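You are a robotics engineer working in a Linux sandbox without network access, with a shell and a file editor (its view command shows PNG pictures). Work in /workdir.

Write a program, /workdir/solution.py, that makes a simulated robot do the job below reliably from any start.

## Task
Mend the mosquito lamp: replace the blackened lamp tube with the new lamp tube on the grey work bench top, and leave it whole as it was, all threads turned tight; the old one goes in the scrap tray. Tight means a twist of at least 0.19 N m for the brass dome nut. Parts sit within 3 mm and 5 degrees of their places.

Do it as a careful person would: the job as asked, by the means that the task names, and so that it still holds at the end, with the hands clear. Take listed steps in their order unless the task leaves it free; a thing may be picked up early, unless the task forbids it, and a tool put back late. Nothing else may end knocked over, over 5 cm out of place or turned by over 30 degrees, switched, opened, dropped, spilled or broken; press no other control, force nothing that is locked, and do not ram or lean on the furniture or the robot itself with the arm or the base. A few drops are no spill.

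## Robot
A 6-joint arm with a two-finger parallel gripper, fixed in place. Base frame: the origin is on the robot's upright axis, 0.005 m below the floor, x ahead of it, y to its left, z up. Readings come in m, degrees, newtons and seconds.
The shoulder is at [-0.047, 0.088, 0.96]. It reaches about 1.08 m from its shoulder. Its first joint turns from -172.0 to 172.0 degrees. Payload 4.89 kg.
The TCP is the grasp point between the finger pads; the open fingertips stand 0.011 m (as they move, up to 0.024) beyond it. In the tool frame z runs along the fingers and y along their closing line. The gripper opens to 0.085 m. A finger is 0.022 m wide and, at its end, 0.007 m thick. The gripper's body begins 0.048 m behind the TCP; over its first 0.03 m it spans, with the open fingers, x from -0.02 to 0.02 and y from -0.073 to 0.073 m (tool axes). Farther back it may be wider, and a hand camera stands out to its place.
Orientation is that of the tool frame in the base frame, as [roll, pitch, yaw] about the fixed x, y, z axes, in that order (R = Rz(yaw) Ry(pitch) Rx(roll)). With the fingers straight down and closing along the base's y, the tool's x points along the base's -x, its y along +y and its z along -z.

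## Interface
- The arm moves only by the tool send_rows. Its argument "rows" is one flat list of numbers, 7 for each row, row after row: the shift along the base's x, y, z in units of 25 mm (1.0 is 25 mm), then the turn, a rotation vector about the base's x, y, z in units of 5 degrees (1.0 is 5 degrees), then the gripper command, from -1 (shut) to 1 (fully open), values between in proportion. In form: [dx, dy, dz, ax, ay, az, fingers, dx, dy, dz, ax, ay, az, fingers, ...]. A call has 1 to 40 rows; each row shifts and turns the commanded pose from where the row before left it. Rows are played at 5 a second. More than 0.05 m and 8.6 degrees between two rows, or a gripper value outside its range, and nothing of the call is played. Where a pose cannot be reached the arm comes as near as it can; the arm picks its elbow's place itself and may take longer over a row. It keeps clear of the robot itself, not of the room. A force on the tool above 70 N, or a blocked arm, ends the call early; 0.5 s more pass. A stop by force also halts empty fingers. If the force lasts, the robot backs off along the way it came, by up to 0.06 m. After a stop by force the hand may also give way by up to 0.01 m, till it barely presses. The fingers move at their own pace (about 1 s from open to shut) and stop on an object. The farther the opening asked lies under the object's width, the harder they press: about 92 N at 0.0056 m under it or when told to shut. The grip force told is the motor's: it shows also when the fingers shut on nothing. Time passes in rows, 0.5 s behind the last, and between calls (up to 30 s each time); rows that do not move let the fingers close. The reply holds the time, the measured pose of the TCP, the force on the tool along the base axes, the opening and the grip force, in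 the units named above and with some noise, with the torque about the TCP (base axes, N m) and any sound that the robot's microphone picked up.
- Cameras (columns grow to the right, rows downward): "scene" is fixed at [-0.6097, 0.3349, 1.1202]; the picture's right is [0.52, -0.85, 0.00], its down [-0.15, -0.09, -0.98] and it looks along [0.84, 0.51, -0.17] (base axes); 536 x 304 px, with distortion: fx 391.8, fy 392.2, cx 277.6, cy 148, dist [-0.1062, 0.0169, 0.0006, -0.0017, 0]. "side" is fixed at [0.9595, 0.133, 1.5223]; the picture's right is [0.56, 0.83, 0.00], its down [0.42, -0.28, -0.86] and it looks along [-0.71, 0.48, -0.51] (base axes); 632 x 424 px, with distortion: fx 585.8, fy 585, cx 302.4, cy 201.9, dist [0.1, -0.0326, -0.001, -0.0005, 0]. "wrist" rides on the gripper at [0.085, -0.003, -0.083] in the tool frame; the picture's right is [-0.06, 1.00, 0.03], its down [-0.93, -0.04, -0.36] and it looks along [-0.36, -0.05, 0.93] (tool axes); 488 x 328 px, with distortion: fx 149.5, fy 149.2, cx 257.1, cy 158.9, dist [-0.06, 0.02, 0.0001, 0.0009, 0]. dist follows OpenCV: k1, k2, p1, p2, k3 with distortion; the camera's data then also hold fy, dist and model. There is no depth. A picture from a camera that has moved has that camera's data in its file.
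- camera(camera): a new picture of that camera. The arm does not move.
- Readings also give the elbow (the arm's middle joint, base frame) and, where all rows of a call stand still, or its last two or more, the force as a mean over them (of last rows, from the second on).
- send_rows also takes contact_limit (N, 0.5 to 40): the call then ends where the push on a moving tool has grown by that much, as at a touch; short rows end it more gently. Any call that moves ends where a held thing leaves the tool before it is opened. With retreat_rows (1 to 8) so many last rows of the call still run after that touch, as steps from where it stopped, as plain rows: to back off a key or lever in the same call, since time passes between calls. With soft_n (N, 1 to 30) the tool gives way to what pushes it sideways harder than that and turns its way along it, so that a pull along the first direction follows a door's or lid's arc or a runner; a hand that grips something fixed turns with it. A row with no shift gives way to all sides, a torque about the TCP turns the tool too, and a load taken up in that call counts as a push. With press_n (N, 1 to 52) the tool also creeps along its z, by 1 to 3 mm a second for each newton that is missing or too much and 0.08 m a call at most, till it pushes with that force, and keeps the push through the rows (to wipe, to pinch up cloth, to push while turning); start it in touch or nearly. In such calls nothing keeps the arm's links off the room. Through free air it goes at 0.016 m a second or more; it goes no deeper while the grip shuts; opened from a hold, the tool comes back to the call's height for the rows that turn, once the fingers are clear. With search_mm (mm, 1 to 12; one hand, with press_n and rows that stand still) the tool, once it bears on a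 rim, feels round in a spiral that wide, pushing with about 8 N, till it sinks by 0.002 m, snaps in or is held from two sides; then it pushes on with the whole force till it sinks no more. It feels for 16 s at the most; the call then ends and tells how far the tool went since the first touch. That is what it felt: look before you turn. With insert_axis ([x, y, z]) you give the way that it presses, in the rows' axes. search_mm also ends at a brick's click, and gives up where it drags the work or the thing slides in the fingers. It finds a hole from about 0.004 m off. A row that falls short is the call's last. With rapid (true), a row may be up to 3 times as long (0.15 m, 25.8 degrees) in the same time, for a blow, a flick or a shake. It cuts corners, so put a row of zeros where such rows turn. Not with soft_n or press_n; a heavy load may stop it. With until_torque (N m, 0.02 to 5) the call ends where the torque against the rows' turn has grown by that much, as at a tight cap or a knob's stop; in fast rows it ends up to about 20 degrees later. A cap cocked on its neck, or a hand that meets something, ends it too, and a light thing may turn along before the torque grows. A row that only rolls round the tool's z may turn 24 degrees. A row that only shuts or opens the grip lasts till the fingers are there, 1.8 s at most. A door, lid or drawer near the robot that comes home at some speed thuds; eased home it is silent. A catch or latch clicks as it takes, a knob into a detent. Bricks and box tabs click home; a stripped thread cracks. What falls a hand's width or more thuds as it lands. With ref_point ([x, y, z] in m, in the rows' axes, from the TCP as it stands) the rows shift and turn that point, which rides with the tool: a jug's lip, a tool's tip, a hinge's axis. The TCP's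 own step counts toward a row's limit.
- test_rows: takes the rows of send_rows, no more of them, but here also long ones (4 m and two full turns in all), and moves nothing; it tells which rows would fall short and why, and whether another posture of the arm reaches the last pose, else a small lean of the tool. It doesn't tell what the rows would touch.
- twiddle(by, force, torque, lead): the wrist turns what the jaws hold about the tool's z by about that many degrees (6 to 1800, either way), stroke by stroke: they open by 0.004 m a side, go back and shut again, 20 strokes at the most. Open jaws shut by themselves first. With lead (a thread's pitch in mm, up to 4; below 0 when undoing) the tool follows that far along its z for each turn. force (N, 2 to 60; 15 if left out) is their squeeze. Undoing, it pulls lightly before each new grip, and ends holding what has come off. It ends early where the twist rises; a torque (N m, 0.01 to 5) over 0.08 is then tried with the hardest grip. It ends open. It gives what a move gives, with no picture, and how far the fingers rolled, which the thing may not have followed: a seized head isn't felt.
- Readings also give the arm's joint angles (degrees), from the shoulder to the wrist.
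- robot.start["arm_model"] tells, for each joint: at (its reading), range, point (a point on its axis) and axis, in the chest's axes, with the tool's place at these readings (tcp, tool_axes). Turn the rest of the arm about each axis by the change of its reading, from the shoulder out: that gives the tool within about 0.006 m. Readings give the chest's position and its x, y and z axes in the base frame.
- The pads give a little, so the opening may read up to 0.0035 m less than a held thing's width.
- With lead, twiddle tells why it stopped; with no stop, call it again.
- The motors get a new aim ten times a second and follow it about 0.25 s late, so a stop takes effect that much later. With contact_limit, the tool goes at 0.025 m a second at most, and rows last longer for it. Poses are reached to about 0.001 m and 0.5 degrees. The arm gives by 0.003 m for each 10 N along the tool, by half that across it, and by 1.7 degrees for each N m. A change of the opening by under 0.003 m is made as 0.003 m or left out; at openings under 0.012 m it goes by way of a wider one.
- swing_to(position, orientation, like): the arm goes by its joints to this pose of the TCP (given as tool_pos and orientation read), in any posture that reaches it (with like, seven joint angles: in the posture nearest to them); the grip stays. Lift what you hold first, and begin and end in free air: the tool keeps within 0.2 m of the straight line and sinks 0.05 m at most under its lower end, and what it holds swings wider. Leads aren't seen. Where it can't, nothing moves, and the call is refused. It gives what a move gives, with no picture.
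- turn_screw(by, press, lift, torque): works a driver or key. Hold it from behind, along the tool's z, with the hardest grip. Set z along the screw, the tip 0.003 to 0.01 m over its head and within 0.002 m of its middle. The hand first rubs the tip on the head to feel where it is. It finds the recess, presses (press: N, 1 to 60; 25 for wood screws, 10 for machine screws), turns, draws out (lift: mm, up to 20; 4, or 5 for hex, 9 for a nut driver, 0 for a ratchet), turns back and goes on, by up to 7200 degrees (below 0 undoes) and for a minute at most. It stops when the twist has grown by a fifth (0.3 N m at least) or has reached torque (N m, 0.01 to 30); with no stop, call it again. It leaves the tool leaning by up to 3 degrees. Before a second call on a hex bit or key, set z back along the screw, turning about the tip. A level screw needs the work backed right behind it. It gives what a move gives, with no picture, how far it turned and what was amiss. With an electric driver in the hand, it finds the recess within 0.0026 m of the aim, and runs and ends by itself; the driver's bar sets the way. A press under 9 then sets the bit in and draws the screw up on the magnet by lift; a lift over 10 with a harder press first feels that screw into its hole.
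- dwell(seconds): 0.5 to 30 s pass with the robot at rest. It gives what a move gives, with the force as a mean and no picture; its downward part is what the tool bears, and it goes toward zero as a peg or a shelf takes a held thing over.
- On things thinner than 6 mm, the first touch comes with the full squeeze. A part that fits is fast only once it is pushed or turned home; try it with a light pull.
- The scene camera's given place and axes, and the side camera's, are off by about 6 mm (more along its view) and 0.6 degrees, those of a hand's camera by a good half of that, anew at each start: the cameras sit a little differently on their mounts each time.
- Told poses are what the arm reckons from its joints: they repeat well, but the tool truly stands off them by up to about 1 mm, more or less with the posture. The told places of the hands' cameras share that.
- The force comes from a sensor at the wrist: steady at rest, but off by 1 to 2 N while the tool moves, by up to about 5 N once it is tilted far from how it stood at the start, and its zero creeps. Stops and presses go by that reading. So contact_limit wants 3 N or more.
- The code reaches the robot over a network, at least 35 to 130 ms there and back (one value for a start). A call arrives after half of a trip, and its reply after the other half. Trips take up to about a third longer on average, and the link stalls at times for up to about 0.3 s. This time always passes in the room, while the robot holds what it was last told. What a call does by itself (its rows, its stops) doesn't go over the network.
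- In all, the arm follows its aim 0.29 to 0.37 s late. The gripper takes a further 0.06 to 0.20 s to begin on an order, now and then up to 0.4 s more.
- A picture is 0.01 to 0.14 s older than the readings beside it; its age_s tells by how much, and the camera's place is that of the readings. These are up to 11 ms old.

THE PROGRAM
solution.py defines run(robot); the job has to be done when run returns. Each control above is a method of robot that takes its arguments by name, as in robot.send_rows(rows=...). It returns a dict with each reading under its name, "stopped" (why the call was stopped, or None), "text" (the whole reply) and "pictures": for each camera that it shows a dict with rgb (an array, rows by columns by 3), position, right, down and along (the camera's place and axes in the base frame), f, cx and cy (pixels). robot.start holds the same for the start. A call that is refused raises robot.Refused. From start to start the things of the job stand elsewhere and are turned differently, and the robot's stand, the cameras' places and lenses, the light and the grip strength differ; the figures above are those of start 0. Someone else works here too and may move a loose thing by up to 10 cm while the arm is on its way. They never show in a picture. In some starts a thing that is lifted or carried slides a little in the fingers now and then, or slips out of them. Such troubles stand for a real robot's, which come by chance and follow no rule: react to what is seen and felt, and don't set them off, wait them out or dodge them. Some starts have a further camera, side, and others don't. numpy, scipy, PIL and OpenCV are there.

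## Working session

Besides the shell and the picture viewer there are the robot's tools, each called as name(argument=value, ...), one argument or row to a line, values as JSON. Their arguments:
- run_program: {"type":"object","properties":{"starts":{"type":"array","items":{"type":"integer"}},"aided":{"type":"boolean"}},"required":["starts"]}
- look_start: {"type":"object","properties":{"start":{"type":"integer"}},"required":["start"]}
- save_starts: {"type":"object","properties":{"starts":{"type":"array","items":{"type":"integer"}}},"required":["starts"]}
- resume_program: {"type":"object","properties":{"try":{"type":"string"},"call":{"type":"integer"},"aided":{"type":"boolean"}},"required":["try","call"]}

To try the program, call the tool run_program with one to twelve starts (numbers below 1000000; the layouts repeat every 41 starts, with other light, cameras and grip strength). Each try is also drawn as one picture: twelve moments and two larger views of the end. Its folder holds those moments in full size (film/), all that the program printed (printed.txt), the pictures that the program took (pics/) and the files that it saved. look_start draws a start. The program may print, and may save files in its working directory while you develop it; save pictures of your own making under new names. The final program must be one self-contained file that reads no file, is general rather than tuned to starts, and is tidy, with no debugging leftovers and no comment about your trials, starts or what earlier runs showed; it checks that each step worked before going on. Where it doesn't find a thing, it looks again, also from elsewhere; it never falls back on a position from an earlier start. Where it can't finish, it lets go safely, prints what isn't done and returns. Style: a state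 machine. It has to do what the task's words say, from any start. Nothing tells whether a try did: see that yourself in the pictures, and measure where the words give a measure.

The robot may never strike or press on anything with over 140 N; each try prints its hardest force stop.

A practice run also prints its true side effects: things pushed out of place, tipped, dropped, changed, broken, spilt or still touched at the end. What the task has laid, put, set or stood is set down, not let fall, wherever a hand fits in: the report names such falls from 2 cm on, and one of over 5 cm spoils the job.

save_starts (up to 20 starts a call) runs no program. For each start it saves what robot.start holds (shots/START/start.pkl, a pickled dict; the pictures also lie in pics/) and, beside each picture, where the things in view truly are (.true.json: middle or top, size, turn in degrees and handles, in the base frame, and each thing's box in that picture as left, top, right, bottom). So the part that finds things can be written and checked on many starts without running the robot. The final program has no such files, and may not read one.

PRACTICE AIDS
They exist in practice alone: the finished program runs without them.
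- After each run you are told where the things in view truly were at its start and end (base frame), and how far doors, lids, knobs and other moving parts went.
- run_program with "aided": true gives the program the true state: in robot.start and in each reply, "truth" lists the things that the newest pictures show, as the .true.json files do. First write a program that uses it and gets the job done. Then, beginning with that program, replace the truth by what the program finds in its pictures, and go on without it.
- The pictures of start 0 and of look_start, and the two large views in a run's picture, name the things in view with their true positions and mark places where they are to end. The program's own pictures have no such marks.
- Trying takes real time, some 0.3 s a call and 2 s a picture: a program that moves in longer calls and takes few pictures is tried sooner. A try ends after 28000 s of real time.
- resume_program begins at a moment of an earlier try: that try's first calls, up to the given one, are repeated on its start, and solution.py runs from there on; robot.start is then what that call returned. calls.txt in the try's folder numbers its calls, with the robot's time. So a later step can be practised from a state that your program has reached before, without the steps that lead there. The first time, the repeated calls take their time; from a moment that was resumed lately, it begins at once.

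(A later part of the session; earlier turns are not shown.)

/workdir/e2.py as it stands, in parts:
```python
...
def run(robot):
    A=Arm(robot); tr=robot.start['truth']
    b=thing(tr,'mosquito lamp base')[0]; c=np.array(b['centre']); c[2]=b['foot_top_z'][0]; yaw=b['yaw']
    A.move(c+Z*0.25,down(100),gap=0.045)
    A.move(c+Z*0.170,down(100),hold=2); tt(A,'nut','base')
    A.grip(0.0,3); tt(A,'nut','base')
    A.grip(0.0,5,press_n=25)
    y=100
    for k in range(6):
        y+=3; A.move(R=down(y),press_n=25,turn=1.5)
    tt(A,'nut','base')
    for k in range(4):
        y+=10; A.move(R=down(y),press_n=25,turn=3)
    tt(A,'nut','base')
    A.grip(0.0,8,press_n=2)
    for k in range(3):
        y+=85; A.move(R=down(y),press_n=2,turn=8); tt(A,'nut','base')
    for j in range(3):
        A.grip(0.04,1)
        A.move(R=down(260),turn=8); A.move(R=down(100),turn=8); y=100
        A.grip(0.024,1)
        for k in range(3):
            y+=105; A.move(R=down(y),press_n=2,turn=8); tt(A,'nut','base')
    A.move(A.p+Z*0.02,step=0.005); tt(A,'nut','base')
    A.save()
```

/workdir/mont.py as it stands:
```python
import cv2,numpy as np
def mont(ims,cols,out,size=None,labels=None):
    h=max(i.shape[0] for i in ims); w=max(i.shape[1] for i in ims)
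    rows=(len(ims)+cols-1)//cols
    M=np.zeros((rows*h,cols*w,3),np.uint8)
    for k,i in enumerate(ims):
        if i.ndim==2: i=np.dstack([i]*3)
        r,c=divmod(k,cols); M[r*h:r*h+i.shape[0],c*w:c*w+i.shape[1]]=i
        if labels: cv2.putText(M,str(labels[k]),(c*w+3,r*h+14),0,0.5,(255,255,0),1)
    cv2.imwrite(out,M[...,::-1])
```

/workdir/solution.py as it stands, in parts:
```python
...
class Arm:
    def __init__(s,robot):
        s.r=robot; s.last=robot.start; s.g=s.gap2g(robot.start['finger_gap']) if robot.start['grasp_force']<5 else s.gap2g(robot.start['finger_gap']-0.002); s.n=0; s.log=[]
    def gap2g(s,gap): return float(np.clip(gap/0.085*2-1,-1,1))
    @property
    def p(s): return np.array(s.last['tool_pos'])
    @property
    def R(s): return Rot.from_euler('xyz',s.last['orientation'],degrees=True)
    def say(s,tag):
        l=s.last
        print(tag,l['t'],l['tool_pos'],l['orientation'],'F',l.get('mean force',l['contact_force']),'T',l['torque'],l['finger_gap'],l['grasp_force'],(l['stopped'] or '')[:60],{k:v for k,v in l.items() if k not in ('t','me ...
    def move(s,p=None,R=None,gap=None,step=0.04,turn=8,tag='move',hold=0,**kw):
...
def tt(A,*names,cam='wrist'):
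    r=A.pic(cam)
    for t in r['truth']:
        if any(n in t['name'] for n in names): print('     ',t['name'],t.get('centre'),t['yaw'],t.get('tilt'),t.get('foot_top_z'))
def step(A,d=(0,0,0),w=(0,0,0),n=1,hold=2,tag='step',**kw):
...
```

View /workdir/v/a.png

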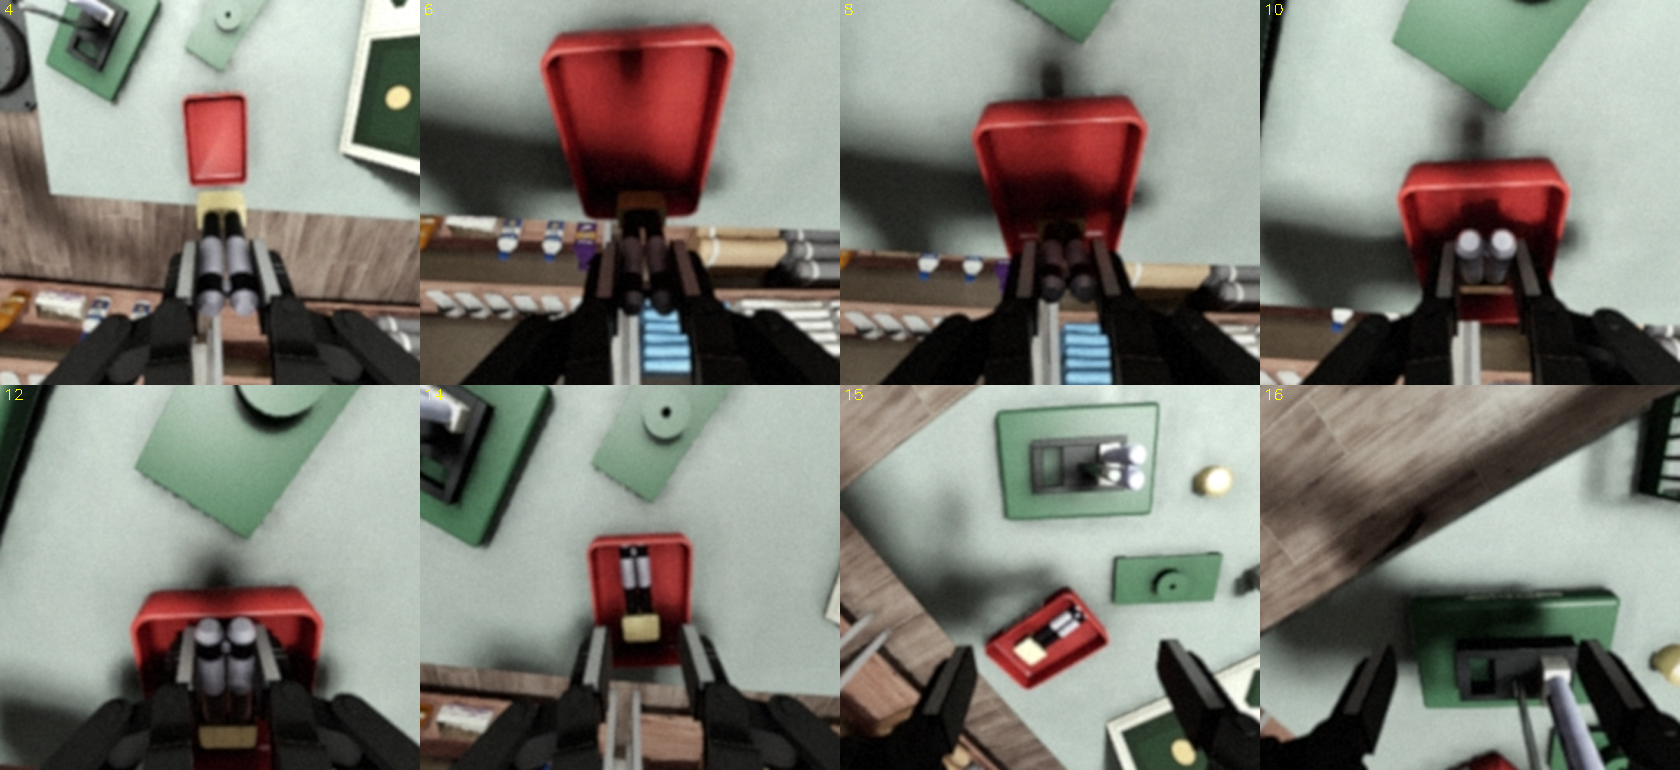

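```bash
cd /workdir; mkdir -p src; cat > src/a_head.py <<'E'
"""Mend the mosquito lamp: take off nut, roof and cage, swap the blackened tube, build it up again."""
from dataclasses import dataclass, field, replace

import cv2
import numpy as np
from scipy import ndimage
from scipy.spatial.transform import Rotation

UP = np.array([0.0, 0.0, 1.0])


class Trouble(Exception):
    """A step did not work."""


def heading(degrees):
    return np.array([np.cos(np.radians(degrees)), np.sin(np.radians(degrees)), 0.0])


def bearing(vector):
    return float(np.degrees(np.arctan2(vector[1], vector[0])))


def wrap(degrees, period=360.0):
    return (degrees + period / 2) % period - period / 2


def turn(vector):
    """Rotation matrix of a rotation vector in degrees."""
    return cv2.Rodrigues(np.radians(np.asarray(vector, float)))[0]


def turn_vector(matrix):
    return Rotation.from_matrix(matrix).as_rotvec(degrees=True)


def unit(vector):
    return vector / np.maximum(np.linalg.norm(vector, axis=-1, keepdims=True), 1e-12)


def flat(vector):
    return np.array([vector[0], vector[1], 0.0])


def span(vector):
    """Length of a vector's level part."""
    return float(np.hypot(vector[0], vector[1]))


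@dataclass
class Pose:
    p: np.ndarray
    R: np.ndarray

    def __matmul__(self, other):
        return Pose(self.p + self.R @ other.p, self.R @ other.R)

    def inverse(self):
        return Pose(-self.R.T @ self.p, self.R.T)

    def apply(self, points):
        return np.asarray(points, float) @ self.R.T + self.p

    def shifted(self, by):
        return Pose(self.p + by, self.R)

    def at_height(self, z):
        return Pose(flat(self.p) + z * UP, self.R)

    @property
    def yaw(self):
        return bearing(self.R[:, 0])

    @property
    def tilt(self):
        return float(np.degrees(np.arccos(np.clip(self.R[2, 2], -1, 1))))


def upright(position, yaw):
    return Pose(np.array(position, float), turn(yaw * UP))


def downward(position, yaw, pitch=0.0):
    """Tool pose with the fingers down and the camera toward yaw; pitch above 0 raises the camera."""
    return Pose(np.array(position, float), turn(yaw * UP) @ turn([180, 0, 0]) @ turn([0, pitch, 0]))
E
cat > src/b_arm.py <<'E'


# ---------------------------------------------------------------- the arm

class Reach:
    """Closed-form reach of the arm, from the joint model given at the start."""

    def __init__(self, start):
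        model = start["arm_model"]
        point = np.array(model["point"]) + np.array(start["chest position"])
        axis = np.array(model["axis"])
        tcp = np.array(model["tcp"]) + np.array(start["chest position"])
        self.shoulder = point[0]
        self.hand = float((tcp - point[5]) @ axis[6])
        wrist = tcp - self.hand * axis[6]
        self.aside = float((wrist - point[0]) @ axis[1])
        self.ahead = abs(float((wrist - point[4]) @ axis[5]))
        links = np.diff(point[[1, 3, 4]], axis=0)
        self.length = float(np.linalg.norm(np.cross(links, axis[1]), axis=1).sum())
        self.roll_limit = min(abs(limit) for limit in model["range"][6])

    def outward(self, position):
        """Bearing of the arm's plane when the wrist is at this position."""
        offset = position - self.shoulder
        return bearing(offset) - np.degrees(np.arcsin(min(1.0, self.aside / max(span(offset), 1e-6))))

    def posture(self, pose):
        """The reach to spare (m) and the last joint's angle (degrees) at a tool pose."""
        wrist = pose.p - self.hand * pose.R[:, 2]
        across = heading(self.outward(wrist) + 90)
        out = unit(np.cross(pose.R[:, 2], across))
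        stretch = np.linalg.norm(np.cross(wrist - self.ahead * out - self.shoulder, across))
        roll = np.degrees(np.arctan2(np.cross(-out, pose.R[:, 0]) @ pose.R[:, 2], -out @ pose.R[:, 0]))
        return min(self.length - stretch, stretch - 0.28), float(roll)

    def allows(self, pose, spare=0.008):
        slack, roll = self.posture(pose)
        return slack >= spare and abs(roll) <= self.roll_limit - 6

    def pulled_in(self, pose, spare=0.012):
        """The nearest pose toward the robot that is within reach."""
        inward = -unit(flat(pose.p - self.shoulder))
        while self.posture(pose)[0] < spare and span(pose.p - self.shoulder) > 0.55:
            pose = pose.shifted(0.002 * inward)
        return pose


class Arm:
    """Moves the tool to poses and keeps track of the commanded one."""

    FULL_GAP = 0.085
    GIVE = np.array([0.00015, 0.00015, 0.0003])

    def __init__(self, robot):
        self.robot = robot
        self.reading = robot.start
        self.reach = Reach(robot.start)
        self.aim = self.pose
        self.opening = self.gap

    @property
    def pose(self):
        angles = Rotation.from_euler("xyz", self.reading["orientation"], degrees=True)
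        return Pose(np.array(self.reading["tool_pos"]), angles.as_matrix())

    @property
    def gap(self):
        return self.reading["finger_gap"]

    @property
    def squeeze(self):
        return self.reading["grasp_force"]

    @property
    def force(self):
        return np.array(self.reading.get("mean force", self.reading["contact_force"]))

    def facing_out(self, position):
        """The tool yaw that has the camera on the robot's side and the last joint in mid range."""
        return self.reach.outward(position) + 180

    def _split(self, pose):
        """A tool orientation as a lean and a yaw that is unwrapped to suit the last joint."""
        axis = np.cross(-UP, pose.R[:, 2])
        lean = unit(axis) * np.degrees(np.arctan2(np.linalg.norm(axis), -pose.R[2, 2]))
        middle = self.facing_out(pose.p - self.reach.hand * pose.R[:, 2])
        middle -= self.reach.posture(pose)[1]
        return lean, middle + wrap(bearing((turn(-lean) @ pose.R)[:, 0]) - middle)

    def between(self, first, last, step, swing):
        (lean0, yaw0), (lean1, yaw1) = self._split(first), self._split(last)
        angle = np.linalg.norm(lean1 - lean0) + abs(yaw1 - yaw0)
        count = int(max(1, np.ceil(np.linalg.norm(last.p - first.p) / step), np.ceil(angle / swing)))
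        return [Pose(first.p + k * (last.p - first.p),
                     turn(lean0 + k * (lean1 - lean0)) @ downward(UP, yaw0 + k * (yaw1 - yaw0)).R)
                for k in np.arange(1, count + 1) / count]

    def play(self, poses, **options):
        """Sends a row for each pose. Returns why the arm stopped, or None."""
        fingers = float(np.clip(2 * self.opening / self.FULL_GAP - 1, -1, 1))
        for begin in range(0, len(poses), 40):
            rows, last = [], self.aim
            for pose in poses[begin:begin + 40]:
                rows += [*((pose.p - last.p) / 0.025), *(turn_vector(pose.R @ last.R.T) / 5), fingers]
                last = pose
            self.reading = self.robot.send_rows(rows=[float(value) for value in rows], **options)
            self.aim = last
            self._track(options)
            if self.reading["stopped"]:
                return self.reading["stopped"]
        return None

    def _track(self, options):
        """Corrects the idea of the commanded pose where the robot has changed it by itself."""
        pose = self.pose
        if self.reading["stopped"] or "search_mm" in options:
            self.aim = pose.shifted(-self.GIVE * self.force)
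        elif "press_n" in options:
            self.aim = self.aim.at_height(pose.p[2] - self.GIVE[2] * self.force[2])
        elif np.linalg.norm(self.force) < 1.5 + 5 * span(pose.R[:, 2]):
            miss, twist = pose.p - self.aim.p, turn_vector(pose.R @ self.aim.R.T)
            self.aim = Pose(self.aim.p + miss - 0.9 * np.clip(miss, -0.001, 0.001),
                            turn(twist - 0.9 * np.clip(twist, -0.5, 0.5)) @ self.aim.R)

    def move(self, *goals, step=0.035, swing=8.0, rest=0, **options):
        poses = [self.aim]
        for goal in goals:
            poses += self.between(poses[-1], goal, step, swing)
        return self.play(poses[1:] + poses[-1:] * rest, **options)

    def fingers(self, opening):
        self.opening = float(np.clip(opening, 0.0, self.FULL_GAP))
        self.play([self.aim] * 2)
E
cat > e6.py <<'E'

import pickle
def run(robot):
    A=Arm(robot); log=[]
    def pic(tag,cam='wrist'):
        r=robot.camera(camera=cam); r['tag']=tag; log.append(r)
    def go(P):
        P=A.reach.pulled_in(P); s=A.move(P)
        if s or np.linalg.norm(A.pose.p-P.p)>0.002: print('miss',s,A.pose.p-P.p,A.reach.posture(P),A.reading['joint angles'])
    tr=robot.start['truth']; T=lambda n:[t for t in tr if t['name']==n]
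    b=T('mosquito lamp base')[0]; c=np.array(b['centre']); c[2]=b['foot_top_z'][0]; yaw=b['yaw']
    log.append(dict(robot.start,tag='start'))
    az=bearing(A.pose.p-A.reach.shoulder)
    for d in (-22,0,22):
        p=flat(A.reach.shoulder)+0.66*heading(az+d)+1.12*UP
        go(downward(p,A.facing_out(p))); pic('survey')
    out=unit(flat(c-A.reach.shoulder)); side=np.cross(UP,out)
    for a,bb in ((-0.06,0.2),(0.14,0.2),(0.16,0),(0.14,-0.2),(-0.06,-0.2),(-0.08,0)):
        p=c+a*out+bb*side+0.31*UP
        go(downward(p,A.facing_out(p))); pic('map')
    go(downward(c+0.31*UP,A.facing_out(c)))
    for d in (-135,-67,0,67,135):
        go(downward(c+0.21*UP,A.facing_out(c)+d)); pic('lamp')
    print(A.reach.posture(A.pose),A.reading['joint angles'],vars(A.reach))
    go(downward(c+0.28*UP,A.facing_out(c)))
    n=[t for t in T('lamp tube') if span(np.array(t['centre'])-c)>0.05][0]; q=flat(n['centre'])+c[2]*UP
    go(downward(q+0.28*UP,A.facing_out(q)))
    for d in (-60,0,60):
        y=A.facing_out(q)+d
        go(downward(q+0.2*UP+0.02*heading(y),y)); pic('tube')
    pickle.dump(log,open('log.pkl','wb'))
E
cat src/a_head.py src/b_arm.py e6.py > solution.py
```

```text
(no output)
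```

run_program(
  starts=[0,1,2,3,4,5,6,7,8,9,10,11],
  aided=true,
)

```text
start 0: the program ran to its end; ended at 48 s after 37 calls; force stops 0; side effects: none; picture: runs/007_start0/film.png
truly, at the start (base frame, m): mosquito lamp base middle [0.078, 0.703, 0.825], turned -35.0 degrees; lamp tube middle [-0.016, 0.925, 0.793], turned 175.0 degrees; lamp tube middle [0.059, 0.716, 0.812], turned -35.0 degrees; lamp cage middle [0.078, 0.703, 0.819], turned -35.0 degrees; lamp roof middle [0.078, 0.703, 0.88], turned -35.0 degrees; brass dome nut middle [0.078, 0.703, 0.903], turned 88.0 degrees; blackened lamp tube middle [0.096, 0.69, 0.812], turned -35.0 degrees; scrap tray top [0.222, 0.839, 0.749], turned 0.0 degrees
truly, at the end (base frame, m): mosquito lamp base middle [0.078, 0.703, 0.825], turned -35.0 degrees; lamp tube middle [-0.016, 0.925, 0.793], turned 175.0 degrees; lamp tube middle [0.059, 0.716, 0.812], turned -35.0 degrees; lamp cage middle [0.078, 0.703, 0.819], turned -35.0 degrees; lamp roof middle [0.078, 0.703, 0.88], turned -35.0 degrees; brass dome nut middle [0.078, 0.703, 0.903], turned 88.0 degrees; blackened lamp tube middle [0.096, 0.69, 0.812], turned -35.0 degrees; scrap tray top [0.222, 0.839, 0.749], turned 0.0 degrees; lamp leaflet middle [0.054, 1.12, 0.872], turned -3.0 degrees; scrap tray middle [0.222, 0.839, 0.758], turned 0.0 degrees; tennis ball middle [-0.208, 0.721, 0.782], turned -59.0 degrees; brown lost property dish middle [-0.208, 0.721, 0.758], turned -59.0 degrees; pink pump middle [-0.315, 0.977, 0.806], turned -8.0 degrees; yellow pump head middle [-0.307, 0.856, 0.756], turned -4.0 degrees; yellow pump middle [-0.367, 0.984, 0.806], turned -8.0 degrees
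(np.float64(0.18016414528271496), -135.07101860461708) [77.6, 31.2, 0.0, 77.7, 108.7, 90.0, -135.0] {'shoulder': array([6.000e-02, 1.000e-04, 9.598e-01]), 'hand': 0.24202884000000022, 'aside': 0.13396974947031356, 'ahead': 0.09996593283816721, 'length': 0.8170597479571182, 'roll_limit': 175.0}

start 1: the program ran to its end; ended at 49 s after 37 calls; force stops 0; side effects: none; picture: runs/007_start1/film.png
truly, at the start (base frame, m): mosquito lamp base middle [0.534, 0.682, 0.821], turned -69.0 degrees; lamp tube middle [0.507, 0.872, 0.79], turned 71.0 degrees; lamp tube middle [0.526, 0.703, 0.809], turned -69.0 degrees; lamp cage middle [0.534, 0.682, 0.816], turned -69.0 degrees; lamp roof middle [0.534, 0.682, 0.876], turned -69.0 degrees; brass dome nut middle [0.534, 0.682, 0.899], turned 63.0 degrees; blackened lamp tube middle [0.542, 0.661, 0.809], turned -69.0 degrees; scrap tray top [0.753, 0.599, 0.747], turned -38.0 degrees
truly, at the end (base frame, m): mosquito lamp base middle [0.534, 0.682, 0.821], turned -69.0 degrees; lamp tube middle [0.507, 0.872, 0.79], turned 71.0 degrees; lamp tube middle [0.526, 0.703, 0.809], turned -69.0 degrees; lamp cage middle [0.534, 0.682, 0.816], turned -69.0 degrees; lamp roof middle [0.534, 0.682, 0.876], turned -69.0 degrees; brass dome nut middle [0.534, 0.682, 0.899], turned 63.0 degrees; blackened lamp tube middle [0.542, 0.661, 0.809], turned -69.0 degrees; scrap tray top [0.753, 0.599, 0.747], turned -38.0 degrees; tennis ball middle [0.335, 0.781, 0.78], turned -18.0 degrees; brown lost property dish middle [0.335, 0.781, 0.755], turned -18.0 degrees; pink pump middle [0.372, 1.019, 0.803], turned -41.0 degrees; yellow pump head middle [0.293, 0.925, 0.753], turned -83.0 degrees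; thumb nut middle [0.254, 0.863, 0.754], turned -64.0 degrees; lamp leaflet middle [0.735, 0.936, 0.868], turned -33.0 degrees; yellow pump middle [0.332, 1.053, 0.803], turned -41.0 degrees; thumb nut middle [0.182, 0.883, 0.754], turned -37.0 degrees
(np.float64(0.060173158721868236), -134.9831867184761) [45.9, 50.6, 0.0, 44.4, 95.0, 90.0, -135.0] {'shoulder': array([5.99e-02, 1.00e-04, 9.60e-01]), 'hand': 0.24203944, 'aside': 0.13393605976224474, 'ahead': 0.10005738777872643, 'length': 0.8169039683108208, 'roll_limit': 175.0}

start 2: the program ran to its end; ended at 51 s after 37 calls; force stops 0; side effects: none; picture: runs/007_start2/film.png
truly, at the start (base frame, m): mosquito lamp base middle [0.129, 0.628, 0.819], turned -8.0 degrees; lamp tube middle [0.188, 0.722, 0.788], turned -169.0 degrees; lamp tube middle [0.107, 0.631, 0.807], turned -8.0 degrees; lamp cage middle [0.129, 0.628, 0.814], turned -8.0 degrees; lamp roof middle [0.129, 0.628, 0.874], turned -8.0 degrees; brass dome nut middle [0.129, 0.628, 0.896], turned -8.0 degrees; blackened lamp tube middle [0.151, 0.625, 0.807], turned -8.0 degrees; scrap tray top [0.28, 0.775, 0.744], turned -21.0 degrees; tennis ball middle [-0.218, 0.695, 0.777], turned -60.0 degrees; brown lost property dish middle [-0.218, 0.695, 0.753], turned -60.0 degrees
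truly, at the end (base frame, m): mosquito lamp base middle [0.129, 0.628, 0.819], turned -8.0 degrees; lamp tube middle [0.188, 0.722, 0.788], turned -169.0 degrees; lamp tube middle [0.107, 0.631, 0.807], turned -8.0 degrees; lamp cage middle [0.129, 0.628, 0.814], turned -8.0 degrees; lamp roof middle [0.129, 0.628, 0.874], turned -8.0 degrees; brass dome nut middle [0.129, 0.628, 0.896], turned -8.0 degrees; blackened lamp tube middle [0.151, 0.625, 0.807], turned -8.0 degrees; scrap tray top [0.28, 0.775, 0.744], turned -21.0 degrees; scrap tray middle [0.28, 0.775, 0.753], turned -21.0 degrees; lamp leaflet middle [0.057, 1.031, 0.878], turned -15.0 degrees
(np.float64(0.24891495683596054), -134.87608220432716) [71.4, 22.2, 0.0, 91.9, 113.9, 90.0, -134.9] {'shoulder': array([0.06  , 0.    , 0.9599]), 'hand': 0.2420336, 'aside': 0.13396851306827198, 'ahead': 0.10000929474955197, 'length': 0.8170008724394555, 'roll_limit': 175.0}

start 3: the program ran to its end; ended at 48 s after 37 calls; force stops 0; side effects: none; picture: runs/007_start3/film.png
truly, at the start (base frame, m): mosquito lamp base middle [0.476, 0.749, 0.819], turned -74.0 degrees; lamp tube middle [0.279, 0.852, 0.787], turned 78.0 degrees; lamp tube middle [0.469, 0.771, 0.806], turned -74.0 degrees; lamp cage middle [0.476, 0.749, 0.813], turned -74.0 degrees; lamp roof middle [0.476, 0.749, 0.875], turned -74.0 degrees; brass dome nut middle [0.476, 0.749, 0.899], turned 86.0 degrees; blackened lamp tube middle [0.482, 0.727, 0.806], turned -74.0 degrees; scrap tray top [0.626, 0.629, 0.742], turned -37.0 degrees
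truly, at the end (base frame, m): mosquito lamp base middle [0.476, 0.749, 0.819], turned -74.0 degrees; lamp tube middle [0.279, 0.852, 0.787], turned 78.0 degrees; lamp tube middle [0.469, 0.771, 0.806], turned -74.0 degrees; lamp cage middle [0.476, 0.749, 0.813], turned -74.0 degrees; lamp roof middle [0.476, 0.749, 0.875], turned -74.0 degrees; brass dome nut middle [0.476, 0.749, 0.899], turned 86.0 degrees; blackened lamp tube middle [0.482, 0.727, 0.806], turned -74.0 degrees; scrap tray top [0.626, 0.629, 0.742], turned -37.0 degrees; pink pump middle [0.185, 0.987, 0.796], turned -32.0 degrees; tennis ball middle [0.16, 0.762, 0.775], turned 28.0 degrees; brown lost property dish middle [0.16, 0.762, 0.751], turned 28.0 degrees; yellow pump head middle [0.145, 0.915, 0.748], turned -78.0 degrees; yellow pump middle [0.142, 1.014, 0.796], turned -32.0 degrees; thumb nut middle [0.062, 0.842, 0.749], turned -68.0 degrees; teal pump middle [0.099, 1.041, 0.796], turned -32.0 degrees; lamp leaflet middle [0.609, 0.987, 0.861], turned -44.0 degrees
(np.float64(0.035089896579177604), -135.00720071952023) [52.0, 56.7, 0.0, 33.9, 90.4, 89.9, -135.0] {'shoulder': array([ 6.0e-02, -1.0e-04,  9.6e-01]), 'hand': 0.24204015999999998, 'aside': 0.1340422330147168, 'ahead': 0.0999387689272256, 'length': 0.8170333237366373, 'roll_limit': 175.0}

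start 4: the program ran to its end; ended at 50 s after 37 calls; force stops 0; side effects: none; picture: runs/007_start4/film.png
truly, at the start (base frame, m): mosquito lamp base middle [0.284, 0.589, 0.815], turned -16.0 degrees; lamp tube middle [0.483, 0.686, 0.783], turned -137.0 degrees; lamp tube middle [0.262, 0.595, 0.802], turned -16.0 degrees; lamp cage middle [0.284, 0.589, 0.809], turned -16.0 degrees; lamp roof middle [0.284, 0.589, 0.871], turned -16.0 degrees; brass dome nut middle [0.284, 0.589, 0.893], turned -131.0 degrees; blackened lamp tube middle [0.306, 0.582, 0.802], turned -16.0 degrees; scrap tray top [0.317, 0.745, 0.738], turned -117.0 degrees; thumb nut middle [-0.122, 0.742, 0.744], turned -72.0 degrees; tennis ball middle [0.061, 0.768, 0.771], turned 22.0 degrees; brown lost property dish middle [0.061, 0.768, 0.747], turned 22.0 degrees
truly, at the end (base frame, m): mosquito lamp base middle [0.284, 0.589, 0.815], turned -16.0 degrees; lamp tube middle [0.483, 0.686, 0.783], turned -137.0 degrees; lamp tube middle [0.262, 0.595, 0.802], turned -16.0 degrees; lamp cage middle [0.284, 0.589, 0.809], turned -16.0 degrees; lamp roof middle [0.284, 0.589, 0.871], turned -16.0 degrees; brass dome nut middle [0.284, 0.589, 0.893], turned -131.0 degrees; blackened lamp tube middle [0.306, 0.582, 0.802], turned -16.0 degrees; scrap tray top [0.317, 0.745, 0.738], turned -117.0 degrees; scrap tray middle [0.317, 0.745, 0.749], turned -117.0 degrees; lamp leaflet middle [0.437, 0.936, 0.875], turned -34.0 degrees
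(np.float64(0.2528872964166837), -135.3736288128322) [56.8, 22.3, 0.0, 92.8, 114.9, 90.0, -135.3] {'shoulder': array([6.01e-02, 1.00e-04, 9.60e-01]), 'hand': 0.24210009999999998, 'aside': 0.133946352411001, 'ahead': 0.10000828063689696, 'length': 0.816915817193342, 'roll_limit': 175.0}

start 5: the program ran to its end; ended at 48 s after 37 calls; force stops 0; side effects: none; picture: runs/007_start5/film.png
truly, at the start (base frame, m): mosquito lamp base middle [0.415, 0.675, 0.819], turned -19.0 degrees; lamp tube middle [0.323, 0.791, 0.787], turned -130.0 degrees; lamp tube middle [0.394, 0.682, 0.806], turned -19.0 degrees; lamp cage middle [0.415, 0.675, 0.813], turned -19.0 degrees; lamp roof middle [0.415, 0.675, 0.874], turned -19.0 degrees; brass dome nut middle [0.415, 0.675, 0.896], turned -19.0 degrees; blackened lamp tube middle [0.436, 0.667, 0.806], turned -19.0 degrees; scrap tray top [0.581, 0.564, 0.743], turned -51.0 degrees; scrap tray middle [0.581, 0.564, 0.754], turned -51.0 degrees
truly, at the end (base frame, m): mosquito lamp base middle [0.415, 0.675, 0.819], turned -19.0 degrees; lamp tube middle [0.323, 0.791, 0.787], turned -130.0 degrees; lamp tube middle [0.394, 0.682, 0.806], turned -19.0 degrees; lamp cage middle [0.415, 0.675, 0.813], turned -19.0 degrees; lamp roof middle [0.415, 0.675, 0.874], turned -19.0 degrees; brass dome nut middle [0.415, 0.675, 0.896], turned -19.0 degrees; blackened lamp tube middle [0.436, 0.667, 0.806], turned -19.0 degrees; scrap tray top [0.581, 0.564, 0.743], turned -51.0 degrees; tennis ball middle [0.166, 0.769, 0.776], turned -14.0 degrees; brown lost property dish middle [0.166, 0.769, 0.751], turned -14.0 degrees; yellow pump head middle [0.178, 0.863, 0.749], turned -60.0 degrees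; lamp leaflet middle [0.542, 0.896, 0.867], turned -51.0 degrees; pink pump middle [0.184, 0.966, 0.798], turned -37.0 degrees; yellow pump middle [0.143, 0.997, 0.798], turned -37.0 degrees; teal pump head middle [0.08, 0.88, 0.749], turned -1.0 degrees; thumb nut middle [0.048, 0.813, 0.749], turned -31.0 degrees
(np.float64(0.1257670377400666), -135.2011276788947) [52.2, 39.7, 0.0, 64.6, 104.3, 90.3, -135.2] {'shoulder': array([0.0599, 0.    , 0.9601]), 'hand': 0.24208859000000002, 'aside': 0.1339733868891196, 'ahead': 0.10003705455632719, 'length': 0.8170143367539499, 'roll_limit': 175.0}

start 6: the program ran to its end; ended at 49 s after 37 calls; force stops 0; side effects: none; picture: runs/007_start6/film.png
truly, at the start (base frame, m): mosquito lamp base middle [0.315, 0.668, 0.824], turned -28.0 degrees; lamp tube middle [0.195, 0.904, 0.792], turned -124.0 degrees; lamp tube middle [0.295, 0.678, 0.811], turned -28.0 degrees; lamp cage middle [0.315, 0.668, 0.818], turned -28.0 degrees; lamp roof middle [0.315, 0.668, 0.879], turned -28.0 degrees; brass dome nut middle [0.315, 0.668, 0.903], turned -50.0 degrees; blackened lamp tube middle [0.335, 0.657, 0.811], turned -28.0 degrees; scrap tray top [0.352, 0.842, 0.748], turned -10.0 degrees
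truly, at the end (base frame, m): mosquito lamp base middle [0.315, 0.668, 0.824], turned -28.0 degrees; lamp tube middle [0.195, 0.904, 0.792], turned -124.0 degrees; lamp tube middle [0.295, 0.678, 0.811], turned -28.0 degrees; lamp cage middle [0.315, 0.668, 0.818], turned -28.0 degrees; lamp roof middle [0.315, 0.668, 0.879], turned -28.0 degrees; brass dome nut middle [0.315, 0.668, 0.903], turned -50.0 degrees; blackened lamp tube middle [0.335, 0.657, 0.811], turned -28.0 degrees; scrap tray top [0.352, 0.842, 0.748], turned -10.0 degrees; scrap tray middle [0.352, 0.842, 0.758], turned -10.0 degrees; lamp leaflet middle [0.213, 1.091, 0.871], turned -9.0 degrees; tennis ball middle [-0.14, 0.74, 0.78], turned -20.0 degrees; brown lost property dish middle [-0.14, 0.74, 0.756], turned -20.0 degrees; pink pump middle [-0.196, 0.953, 0.808], turned -5.0 degrees
(np.float64(0.16941197572831768), -134.79985238661928) [58.3, 32.9, 0.0, 75.1, 107.8, 89.9, -134.8] {'shoulder': array([0.0602, 0.    , 0.96  ]), 'hand': 0.24203374, 'aside': 0.1339935492054886, 'ahead': 0.09996058927364444, 'length': 0.8171025313236617, 'roll_limit': 175.0}

start 7: the program ran to its end; ended at 53 s after 37 calls; force stops 0; side effects: none; picture: runs/007_start7/film.png
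truly, at the start (base frame, m): mosquito lamp base middle [0.205, 0.613, 0.826], turned 12.0 degrees; lamp tube middle [0.058, 0.835, 0.794], turned -34.0 degrees; lamp tube middle [0.183, 0.608, 0.814], turned 12.0 degrees; lamp cage middle [0.205, 0.613, 0.821], turned 12.0 degrees; lamp roof middle [0.205, 0.613, 0.882], turned 12.0 degrees; brass dome nut middle [0.205, 0.613, 0.904], turned 148.0 degrees; blackened lamp tube middle [0.227, 0.617, 0.814], turned 12.0 degrees; scrap tray top [0.257, 0.788, 0.75], turned 139.0 degrees; tennis ball middle [-0.08, 0.705, 0.783], turned -7.0 degrees; brown lost property dish middle [-0.08, 0.705, 0.758], turned -7.0 degrees; thumb nut middle [-0.276, 0.697, 0.757], turned -20.0 degrees; pink pump middle [-0.164, 0.9, 0.81], turned -8.0 degrees; teal pump head middle [-0.262, 0.786, 0.757], turned -27.0 degrees; thumb nut middle [-0.324, 0.726, 0.757], turned 16.0 degrees; yellow pump middle [-0.218, 0.908, 0.81], turned -8.0 degrees; yellow pump head middle [-0.206, 0.835, 0.757], turned 44.0 degrees
truly, at the end (base frame, m): mosquito lamp base middle [0.205, 0.613, 0.826], turned 12.0 degrees; lamp tube middle [0.058, 0.835, 0.794], turned -34.0 degrees; lamp tube middle [0.183, 0.608, 0.814], turned 12.0 degrees; lamp cage middle [0.205, 0.613, 0.821], turned 12.0 degrees; lamp roof middle [0.205, 0.613, 0.882], turned 12.0 degrees; brass dome nut middle [0.205, 0.613, 0.904], turned 148.0 degrees; blackened lamp tube middle [0.227, 0.617, 0.814], turned 12.0 degrees; scrap tray top [0.257, 0.788, 0.75], turned 139.0 degrees; tennis ball middle [-0.08, 0.705, 0.783], turned -7.0 degrees; lamp leaflet middle [0.134, 1.048, 0.875], turned 8.0 degrees; scrap tray middle [0.257, 0.788, 0.761], turned 139.0 degrees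; brown lost property dish middle [-0.08, 0.705, 0.758], turned -7.0 degrees; pink pump middle [-0.164, 0.9, 0.81], turned -8.0 degrees; yellow pump middle [-0.218, 0.908, 0.81], turned -8.0 degrees; yellow pump head middle [-0.206, 0.835, 0.757], turned 44.0 degrees; teal pump middle [-0.272, 0.916, 0.81], turned -8.0 degrees
(np.float64(0.2486708298579361), -134.95336117292007) [64.3, 21.6, 0.0, 92.0, 113.5, 89.8, -135.0] {'shoulder': array([0.0602, 0.    , 0.9599]), 'hand': 0.24205772, 'aside': 0.1339860316541024, 'ahead': 0.10000617571769528, 'length': 0.8169435937294984, 'roll_limit': 175.0}

start 8: the program ran to its end; ended at 49 s after 37 calls; force stops 0; side effects: none; picture: runs/007_start8/film.png
truly, at the start (base frame, m): mosquito lamp base middle [0.368, 0.547, 0.816], turned -74.0 degrees; lamp tube middle [0.265, 0.691, 0.784], turned -174.0 degrees; lamp tube middle [0.362, 0.569, 0.803], turned -74.0 degrees; lamp cage middle [0.368, 0.547, 0.81], turned -74.0 degrees; lamp roof middle [0.368, 0.547, 0.871], turned -74.0 degrees; brass dome nut middle [0.368, 0.547, 0.893], turned -74.0 degrees; blackened lamp tube middle [0.374, 0.526, 0.803], turned -74.0 degrees; scrap tray top [0.485, 0.436, 0.74], turned -113.0 degrees; tennis ball middle [0.192, 0.639, 0.773], turned -62.0 degrees; scrap tray middle [0.485, 0.436, 0.75], turned -113.0 degrees; brown lost property dish middle [0.192, 0.639, 0.748], turned -62.0 degrees
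truly, at the end (base frame, m): mosquito lamp base middle [0.368, 0.547, 0.816], turned -74.0 degrees; lamp tube middle [0.265, 0.691, 0.784], turned -174.0 degrees; lamp tube middle [0.362, 0.569, 0.803], turned -74.0 degrees; lamp cage middle [0.368, 0.547, 0.81], turned -74.0 degrees; lamp roof middle [0.368, 0.547, 0.871], turned -74.0 degrees; brass dome nut middle [0.368, 0.547, 0.893], turned -74.0 degrees; blackened lamp tube middle [0.374, 0.526, 0.803], turned -74.0 degrees; scrap tray top [0.485, 0.436, 0.74], turned -113.0 degrees; tennis ball middle [0.192, 0.639, 0.773], turned -62.0 degrees; brown lost property dish middle [0.192, 0.639, 0.748], turned -62.0 degrees; yellow pump head middle [0.189, 0.795, 0.747], turned -18.0 degrees; pink pump middle [0.234, 0.885, 0.797], turned -40.0 degrees; yellow pump middle [0.194, 0.919, 0.797], turned -40.0 degrees; lamp leaflet middle [0.553, 0.725, 0.862], turned -26.0 degrees; thumb nut middle [0.035, 0.768, 0.746], turned -40.0 degrees; teal pump head middle [0.072, 0.844, 0.747], turned -75.0 degrees
(np.float64(0.2558039286096072), -135.03736096319517) [48.3, 21.9, 0.0, 93.3, 115.2, 89.9, -135.0] {'shoulder': array([6.000e-02, 1.000e-04, 9.599e-01]), 'hand': 0.24197929999999998, 'aside': 0.134018477430451, 'ahead': 0.09992911467075298, 'length': 0.8169544904291144, 'roll_limit': 175.0}

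start 9: the program ran to its end; ended at 53 s after 37 calls; force stops 0; side effects: none; picture: runs/007_start9/film.png
truly, at the start (base frame, m): mosquito lamp base middle [0.107, 0.641, 0.813], turned -16.0 degrees; lamp tube middle [-0.061, 0.845, 0.783], turned -162.0 degrees; lamp tube middle [0.087, 0.647, 0.802], turned -16.0 degrees; lamp cage middle [0.107, 0.641, 0.808], turned -16.0 degrees; lamp roof middle [0.107, 0.641, 0.866], turned -16.0 degrees; brass dome nut middle [0.107, 0.641, 0.887], turned -16.0 degrees; blackened lamp tube middle [0.128, 0.635, 0.802], turned -16.0 degrees; scrap tray top [0.103, 0.775, 0.741], turned -9.0 degrees
truly, at the end (base frame, m): mosquito lamp base middle [0.107, 0.641, 0.813], turned -16.0 degrees; lamp tube middle [-0.061, 0.845, 0.783], turned -162.0 degrees; lamp tube middle [0.087, 0.647, 0.802], turned -16.0 degrees; lamp cage middle [0.107, 0.641, 0.808], turned -16.0 degrees; lamp roof middle [0.107, 0.641, 0.866], turned -16.0 degrees; brass dome nut middle [0.107, 0.641, 0.887], turned -16.0 degrees; blackened lamp tube middle [0.128, 0.635, 0.802], turned -16.0 degrees; scrap tray top [0.103, 0.775, 0.741], turned -9.0 degrees; scrap tray middle [0.103, 0.775, 0.75], turned -9.0 degrees; pink pump middle [-0.265, 0.856, 0.798], turned -2.0 degrees; yellow pump head middle [-0.204, 0.754, 0.747], turned -15.0 degrees; lamp leaflet middle [0.111, 1.018, 0.872], turned 4.0 degrees; yellow pump middle [-0.318, 0.858, 0.798], turned -2.0 degrees; tennis ball middle [-0.21, 0.62, 0.773], turned -16.0 degrees; brown lost property dish middle [-0.21, 0.62, 0.749], turned -16.0 degrees; teal pump head middle [-0.324, 0.786, 0.747], turned 19.0 degrees
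(np.float64(0.23886491126854803), -135.03322653986856) [73.8, 23.9, 0.0, 90.0, 113.7, 90.0, -135.0] {'shoulder': array([ 5.99e-02, -1.00e-04,  9.60e-01]), 'hand': 0.24206755999999996, 'aside': 0.1340244535991504, 'ahead': 0.10005352467720965, 'length': 0.8169833461847982, 'roll_limit': 175.0}

start 10: the program ran to its end; ended at 49 s after 37 calls; force stops 0; side effects: none; picture: runs/007_start10/film.png
truly, at the start (base frame, m): mosquito lamp base middle [0.03, 0.697, 0.809], turned 22.0 degrees; lamp tube middle [-0.302, 0.758, 0.779], turned 106.0 degrees; lamp tube middle [0.01, 0.689, 0.797], turned 22.0 degrees; lamp cage middle [0.03, 0.697, 0.804], turned 22.0 degrees; lamp roof middle [0.03, 0.697, 0.861], turned 22.0 degrees; brass dome nut middle [0.03, 0.697, 0.882], turned -101.0 degrees; blackened lamp tube middle [0.05, 0.705, 0.797], turned 22.0 degrees; scrap tray top [0.176, 0.823, 0.737], turned -5.0 degrees; tennis ball middle [-0.216, 0.663, 0.77], turned -4.0 degrees; brown lost property dish middle [-0.216, 0.663, 0.746], turned -4.0 degrees; scrap tray middle [0.176, 0.823, 0.747], turned -5.0 degrees
truly, at the end (base frame, m): mosquito lamp base middle [0.03, 0.697, 0.809], turned 22.0 degrees; lamp tube middle [-0.302, 0.758, 0.779], turned 106.0 degrees; lamp tube middle [0.01, 0.689, 0.797], turned 22.0 degrees; lamp cage middle [0.03, 0.697, 0.804], turned 22.0 degrees; lamp roof middle [0.03, 0.697, 0.861], turned 22.0 degrees; brass dome nut middle [0.03, 0.697, 0.882], turned -101.0 degrees; blackened lamp tube middle [0.05, 0.705, 0.797], turned 22.0 degrees; scrap tray top [0.176, 0.823, 0.737], turned -5.0 degrees; tennis ball middle [-0.216, 0.663, 0.77], turned -4.0 degrees; pink pump middle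 [-0.378, 0.875, 0.79], turned 2.0 degrees; yellow pump head middle [-0.358, 0.786, 0.743], turned 28.0 degrees; brown lost property dish middle [-0.216, 0.663, 0.746], turned -4.0 degrees; yellow pump middle [-0.426, 0.873, 0.79], turned 2.0 degrees; teal pump head middle [-0.419, 0.79, 0.743], turned 22.0 degrees; teal pump middle [-0.475, 0.871, 0.79], turned 2.0 degrees; thumb nut middle [-0.468, 0.699, 0.744], turned 32.0 degrees
(np.float64(0.18957337581221934), -135.08391111703745) [81.4, 30.9, 0.0, 79.8, 110.6, 90.1, -135.1] {'shoulder': array([ 6.02e-02, -1.00e-04,  9.60e-01]), 'hand': 0.24206, 'aside': 0.134026105368, 'ahead': 0.10007286594839994, 'length': 0.8169772088701237, 'roll_limit': 175.0}

start 11: the program ran to its end; ended at 48 s after 37 calls; force stops 0; side effects: none; picture: runs/007_start11/film.png
truly, at the start (base frame, m): mosquito lamp base middle [0.507, 0.658, 0.818], turned -45.0 degrees; lamp tube middle [0.552, 0.532, 0.786], turned 33.0 degrees; lamp tube middle [0.491, 0.674, 0.806], turned -45.0 degrees; lamp cage middle [0.507, 0.658, 0.813], turned -45.0 degrees; lamp roof middle [0.507, 0.658, 0.874], turned -45.0 degrees; brass dome nut middle [0.507, 0.658, 0.896], turned -45.0 degrees; blackened lamp tube middle [0.523, 0.641, 0.806], turned -45.0 degrees; scrap tray top [0.677, 0.543, 0.741], turned -42.0 degrees
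truly, at the end (base frame, m): mosquito lamp base middle [0.507, 0.658, 0.818], turned -45.0 degrees; lamp tube middle [0.552, 0.532, 0.786], turned 33.0 degrees; lamp tube middle [0.491, 0.674, 0.806], turned -45.0 degrees; lamp cage middle [0.507, 0.658, 0.813], turned -45.0 degrees; lamp roof middle [0.507, 0.658, 0.874], turned -45.0 degrees; brass dome nut middle [0.507, 0.658, 0.896], turned -45.0 degrees; blackened lamp tube middle [0.523, 0.641, 0.806], turned -45.0 degrees; scrap tray top [0.677, 0.543, 0.741], turned -42.0 degrees; scrap tray middle [0.677, 0.543, 0.751], turned -42.0 degrees; lamp leaflet middle [0.671, 0.826, 0.864], turned -26.0 degrees; tennis ball middle [0.251, 0.707, 0.774], turned -72.0 degrees; brown lost property dish middle [0.251, 0.707, 0.75], turned -72.0 degrees
(np.float64(0.09388841543936721), -135.0149080439763) [46.1, 44.9, 0.0, 55.5, 100.2, 90.0, -135.0] {'shoulder': array([0.0599, 0.    , 0.9599]), 'hand': 0.2420219, 'aside': 0.134011408644142, 'ahead': 0.10002682669222805, 'length': 0.8170008518136056, 'roll_limit': 175.0}
```

```bash
cd /workdir; ls runs
```

```text
002_start0
003_start0
004_start0
005_start0
006_start0
007_start0
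007_start1
007_start10
007_start11
007_start2
007_start3
007_start4
007_start5
007_start6
007_start7
007_start8
007_start9
```

```bash
cd /workdir
python3 -c "
import pickle,cv2
from mont import *
ims=[];lab=[]
for s in (1,2,4,8,9,11):
    L=pickle.load(open(f'runs/007_start{s}/log.pkl','rb'))
    for i in (2,16):
        ims.append(L[i]['pictures']['wrist']['rgb']); lab.append((s,L[i]['tag']))
mont(ims,4,'v/a.png',labels=lab)
"
```

```text
(no output)
```

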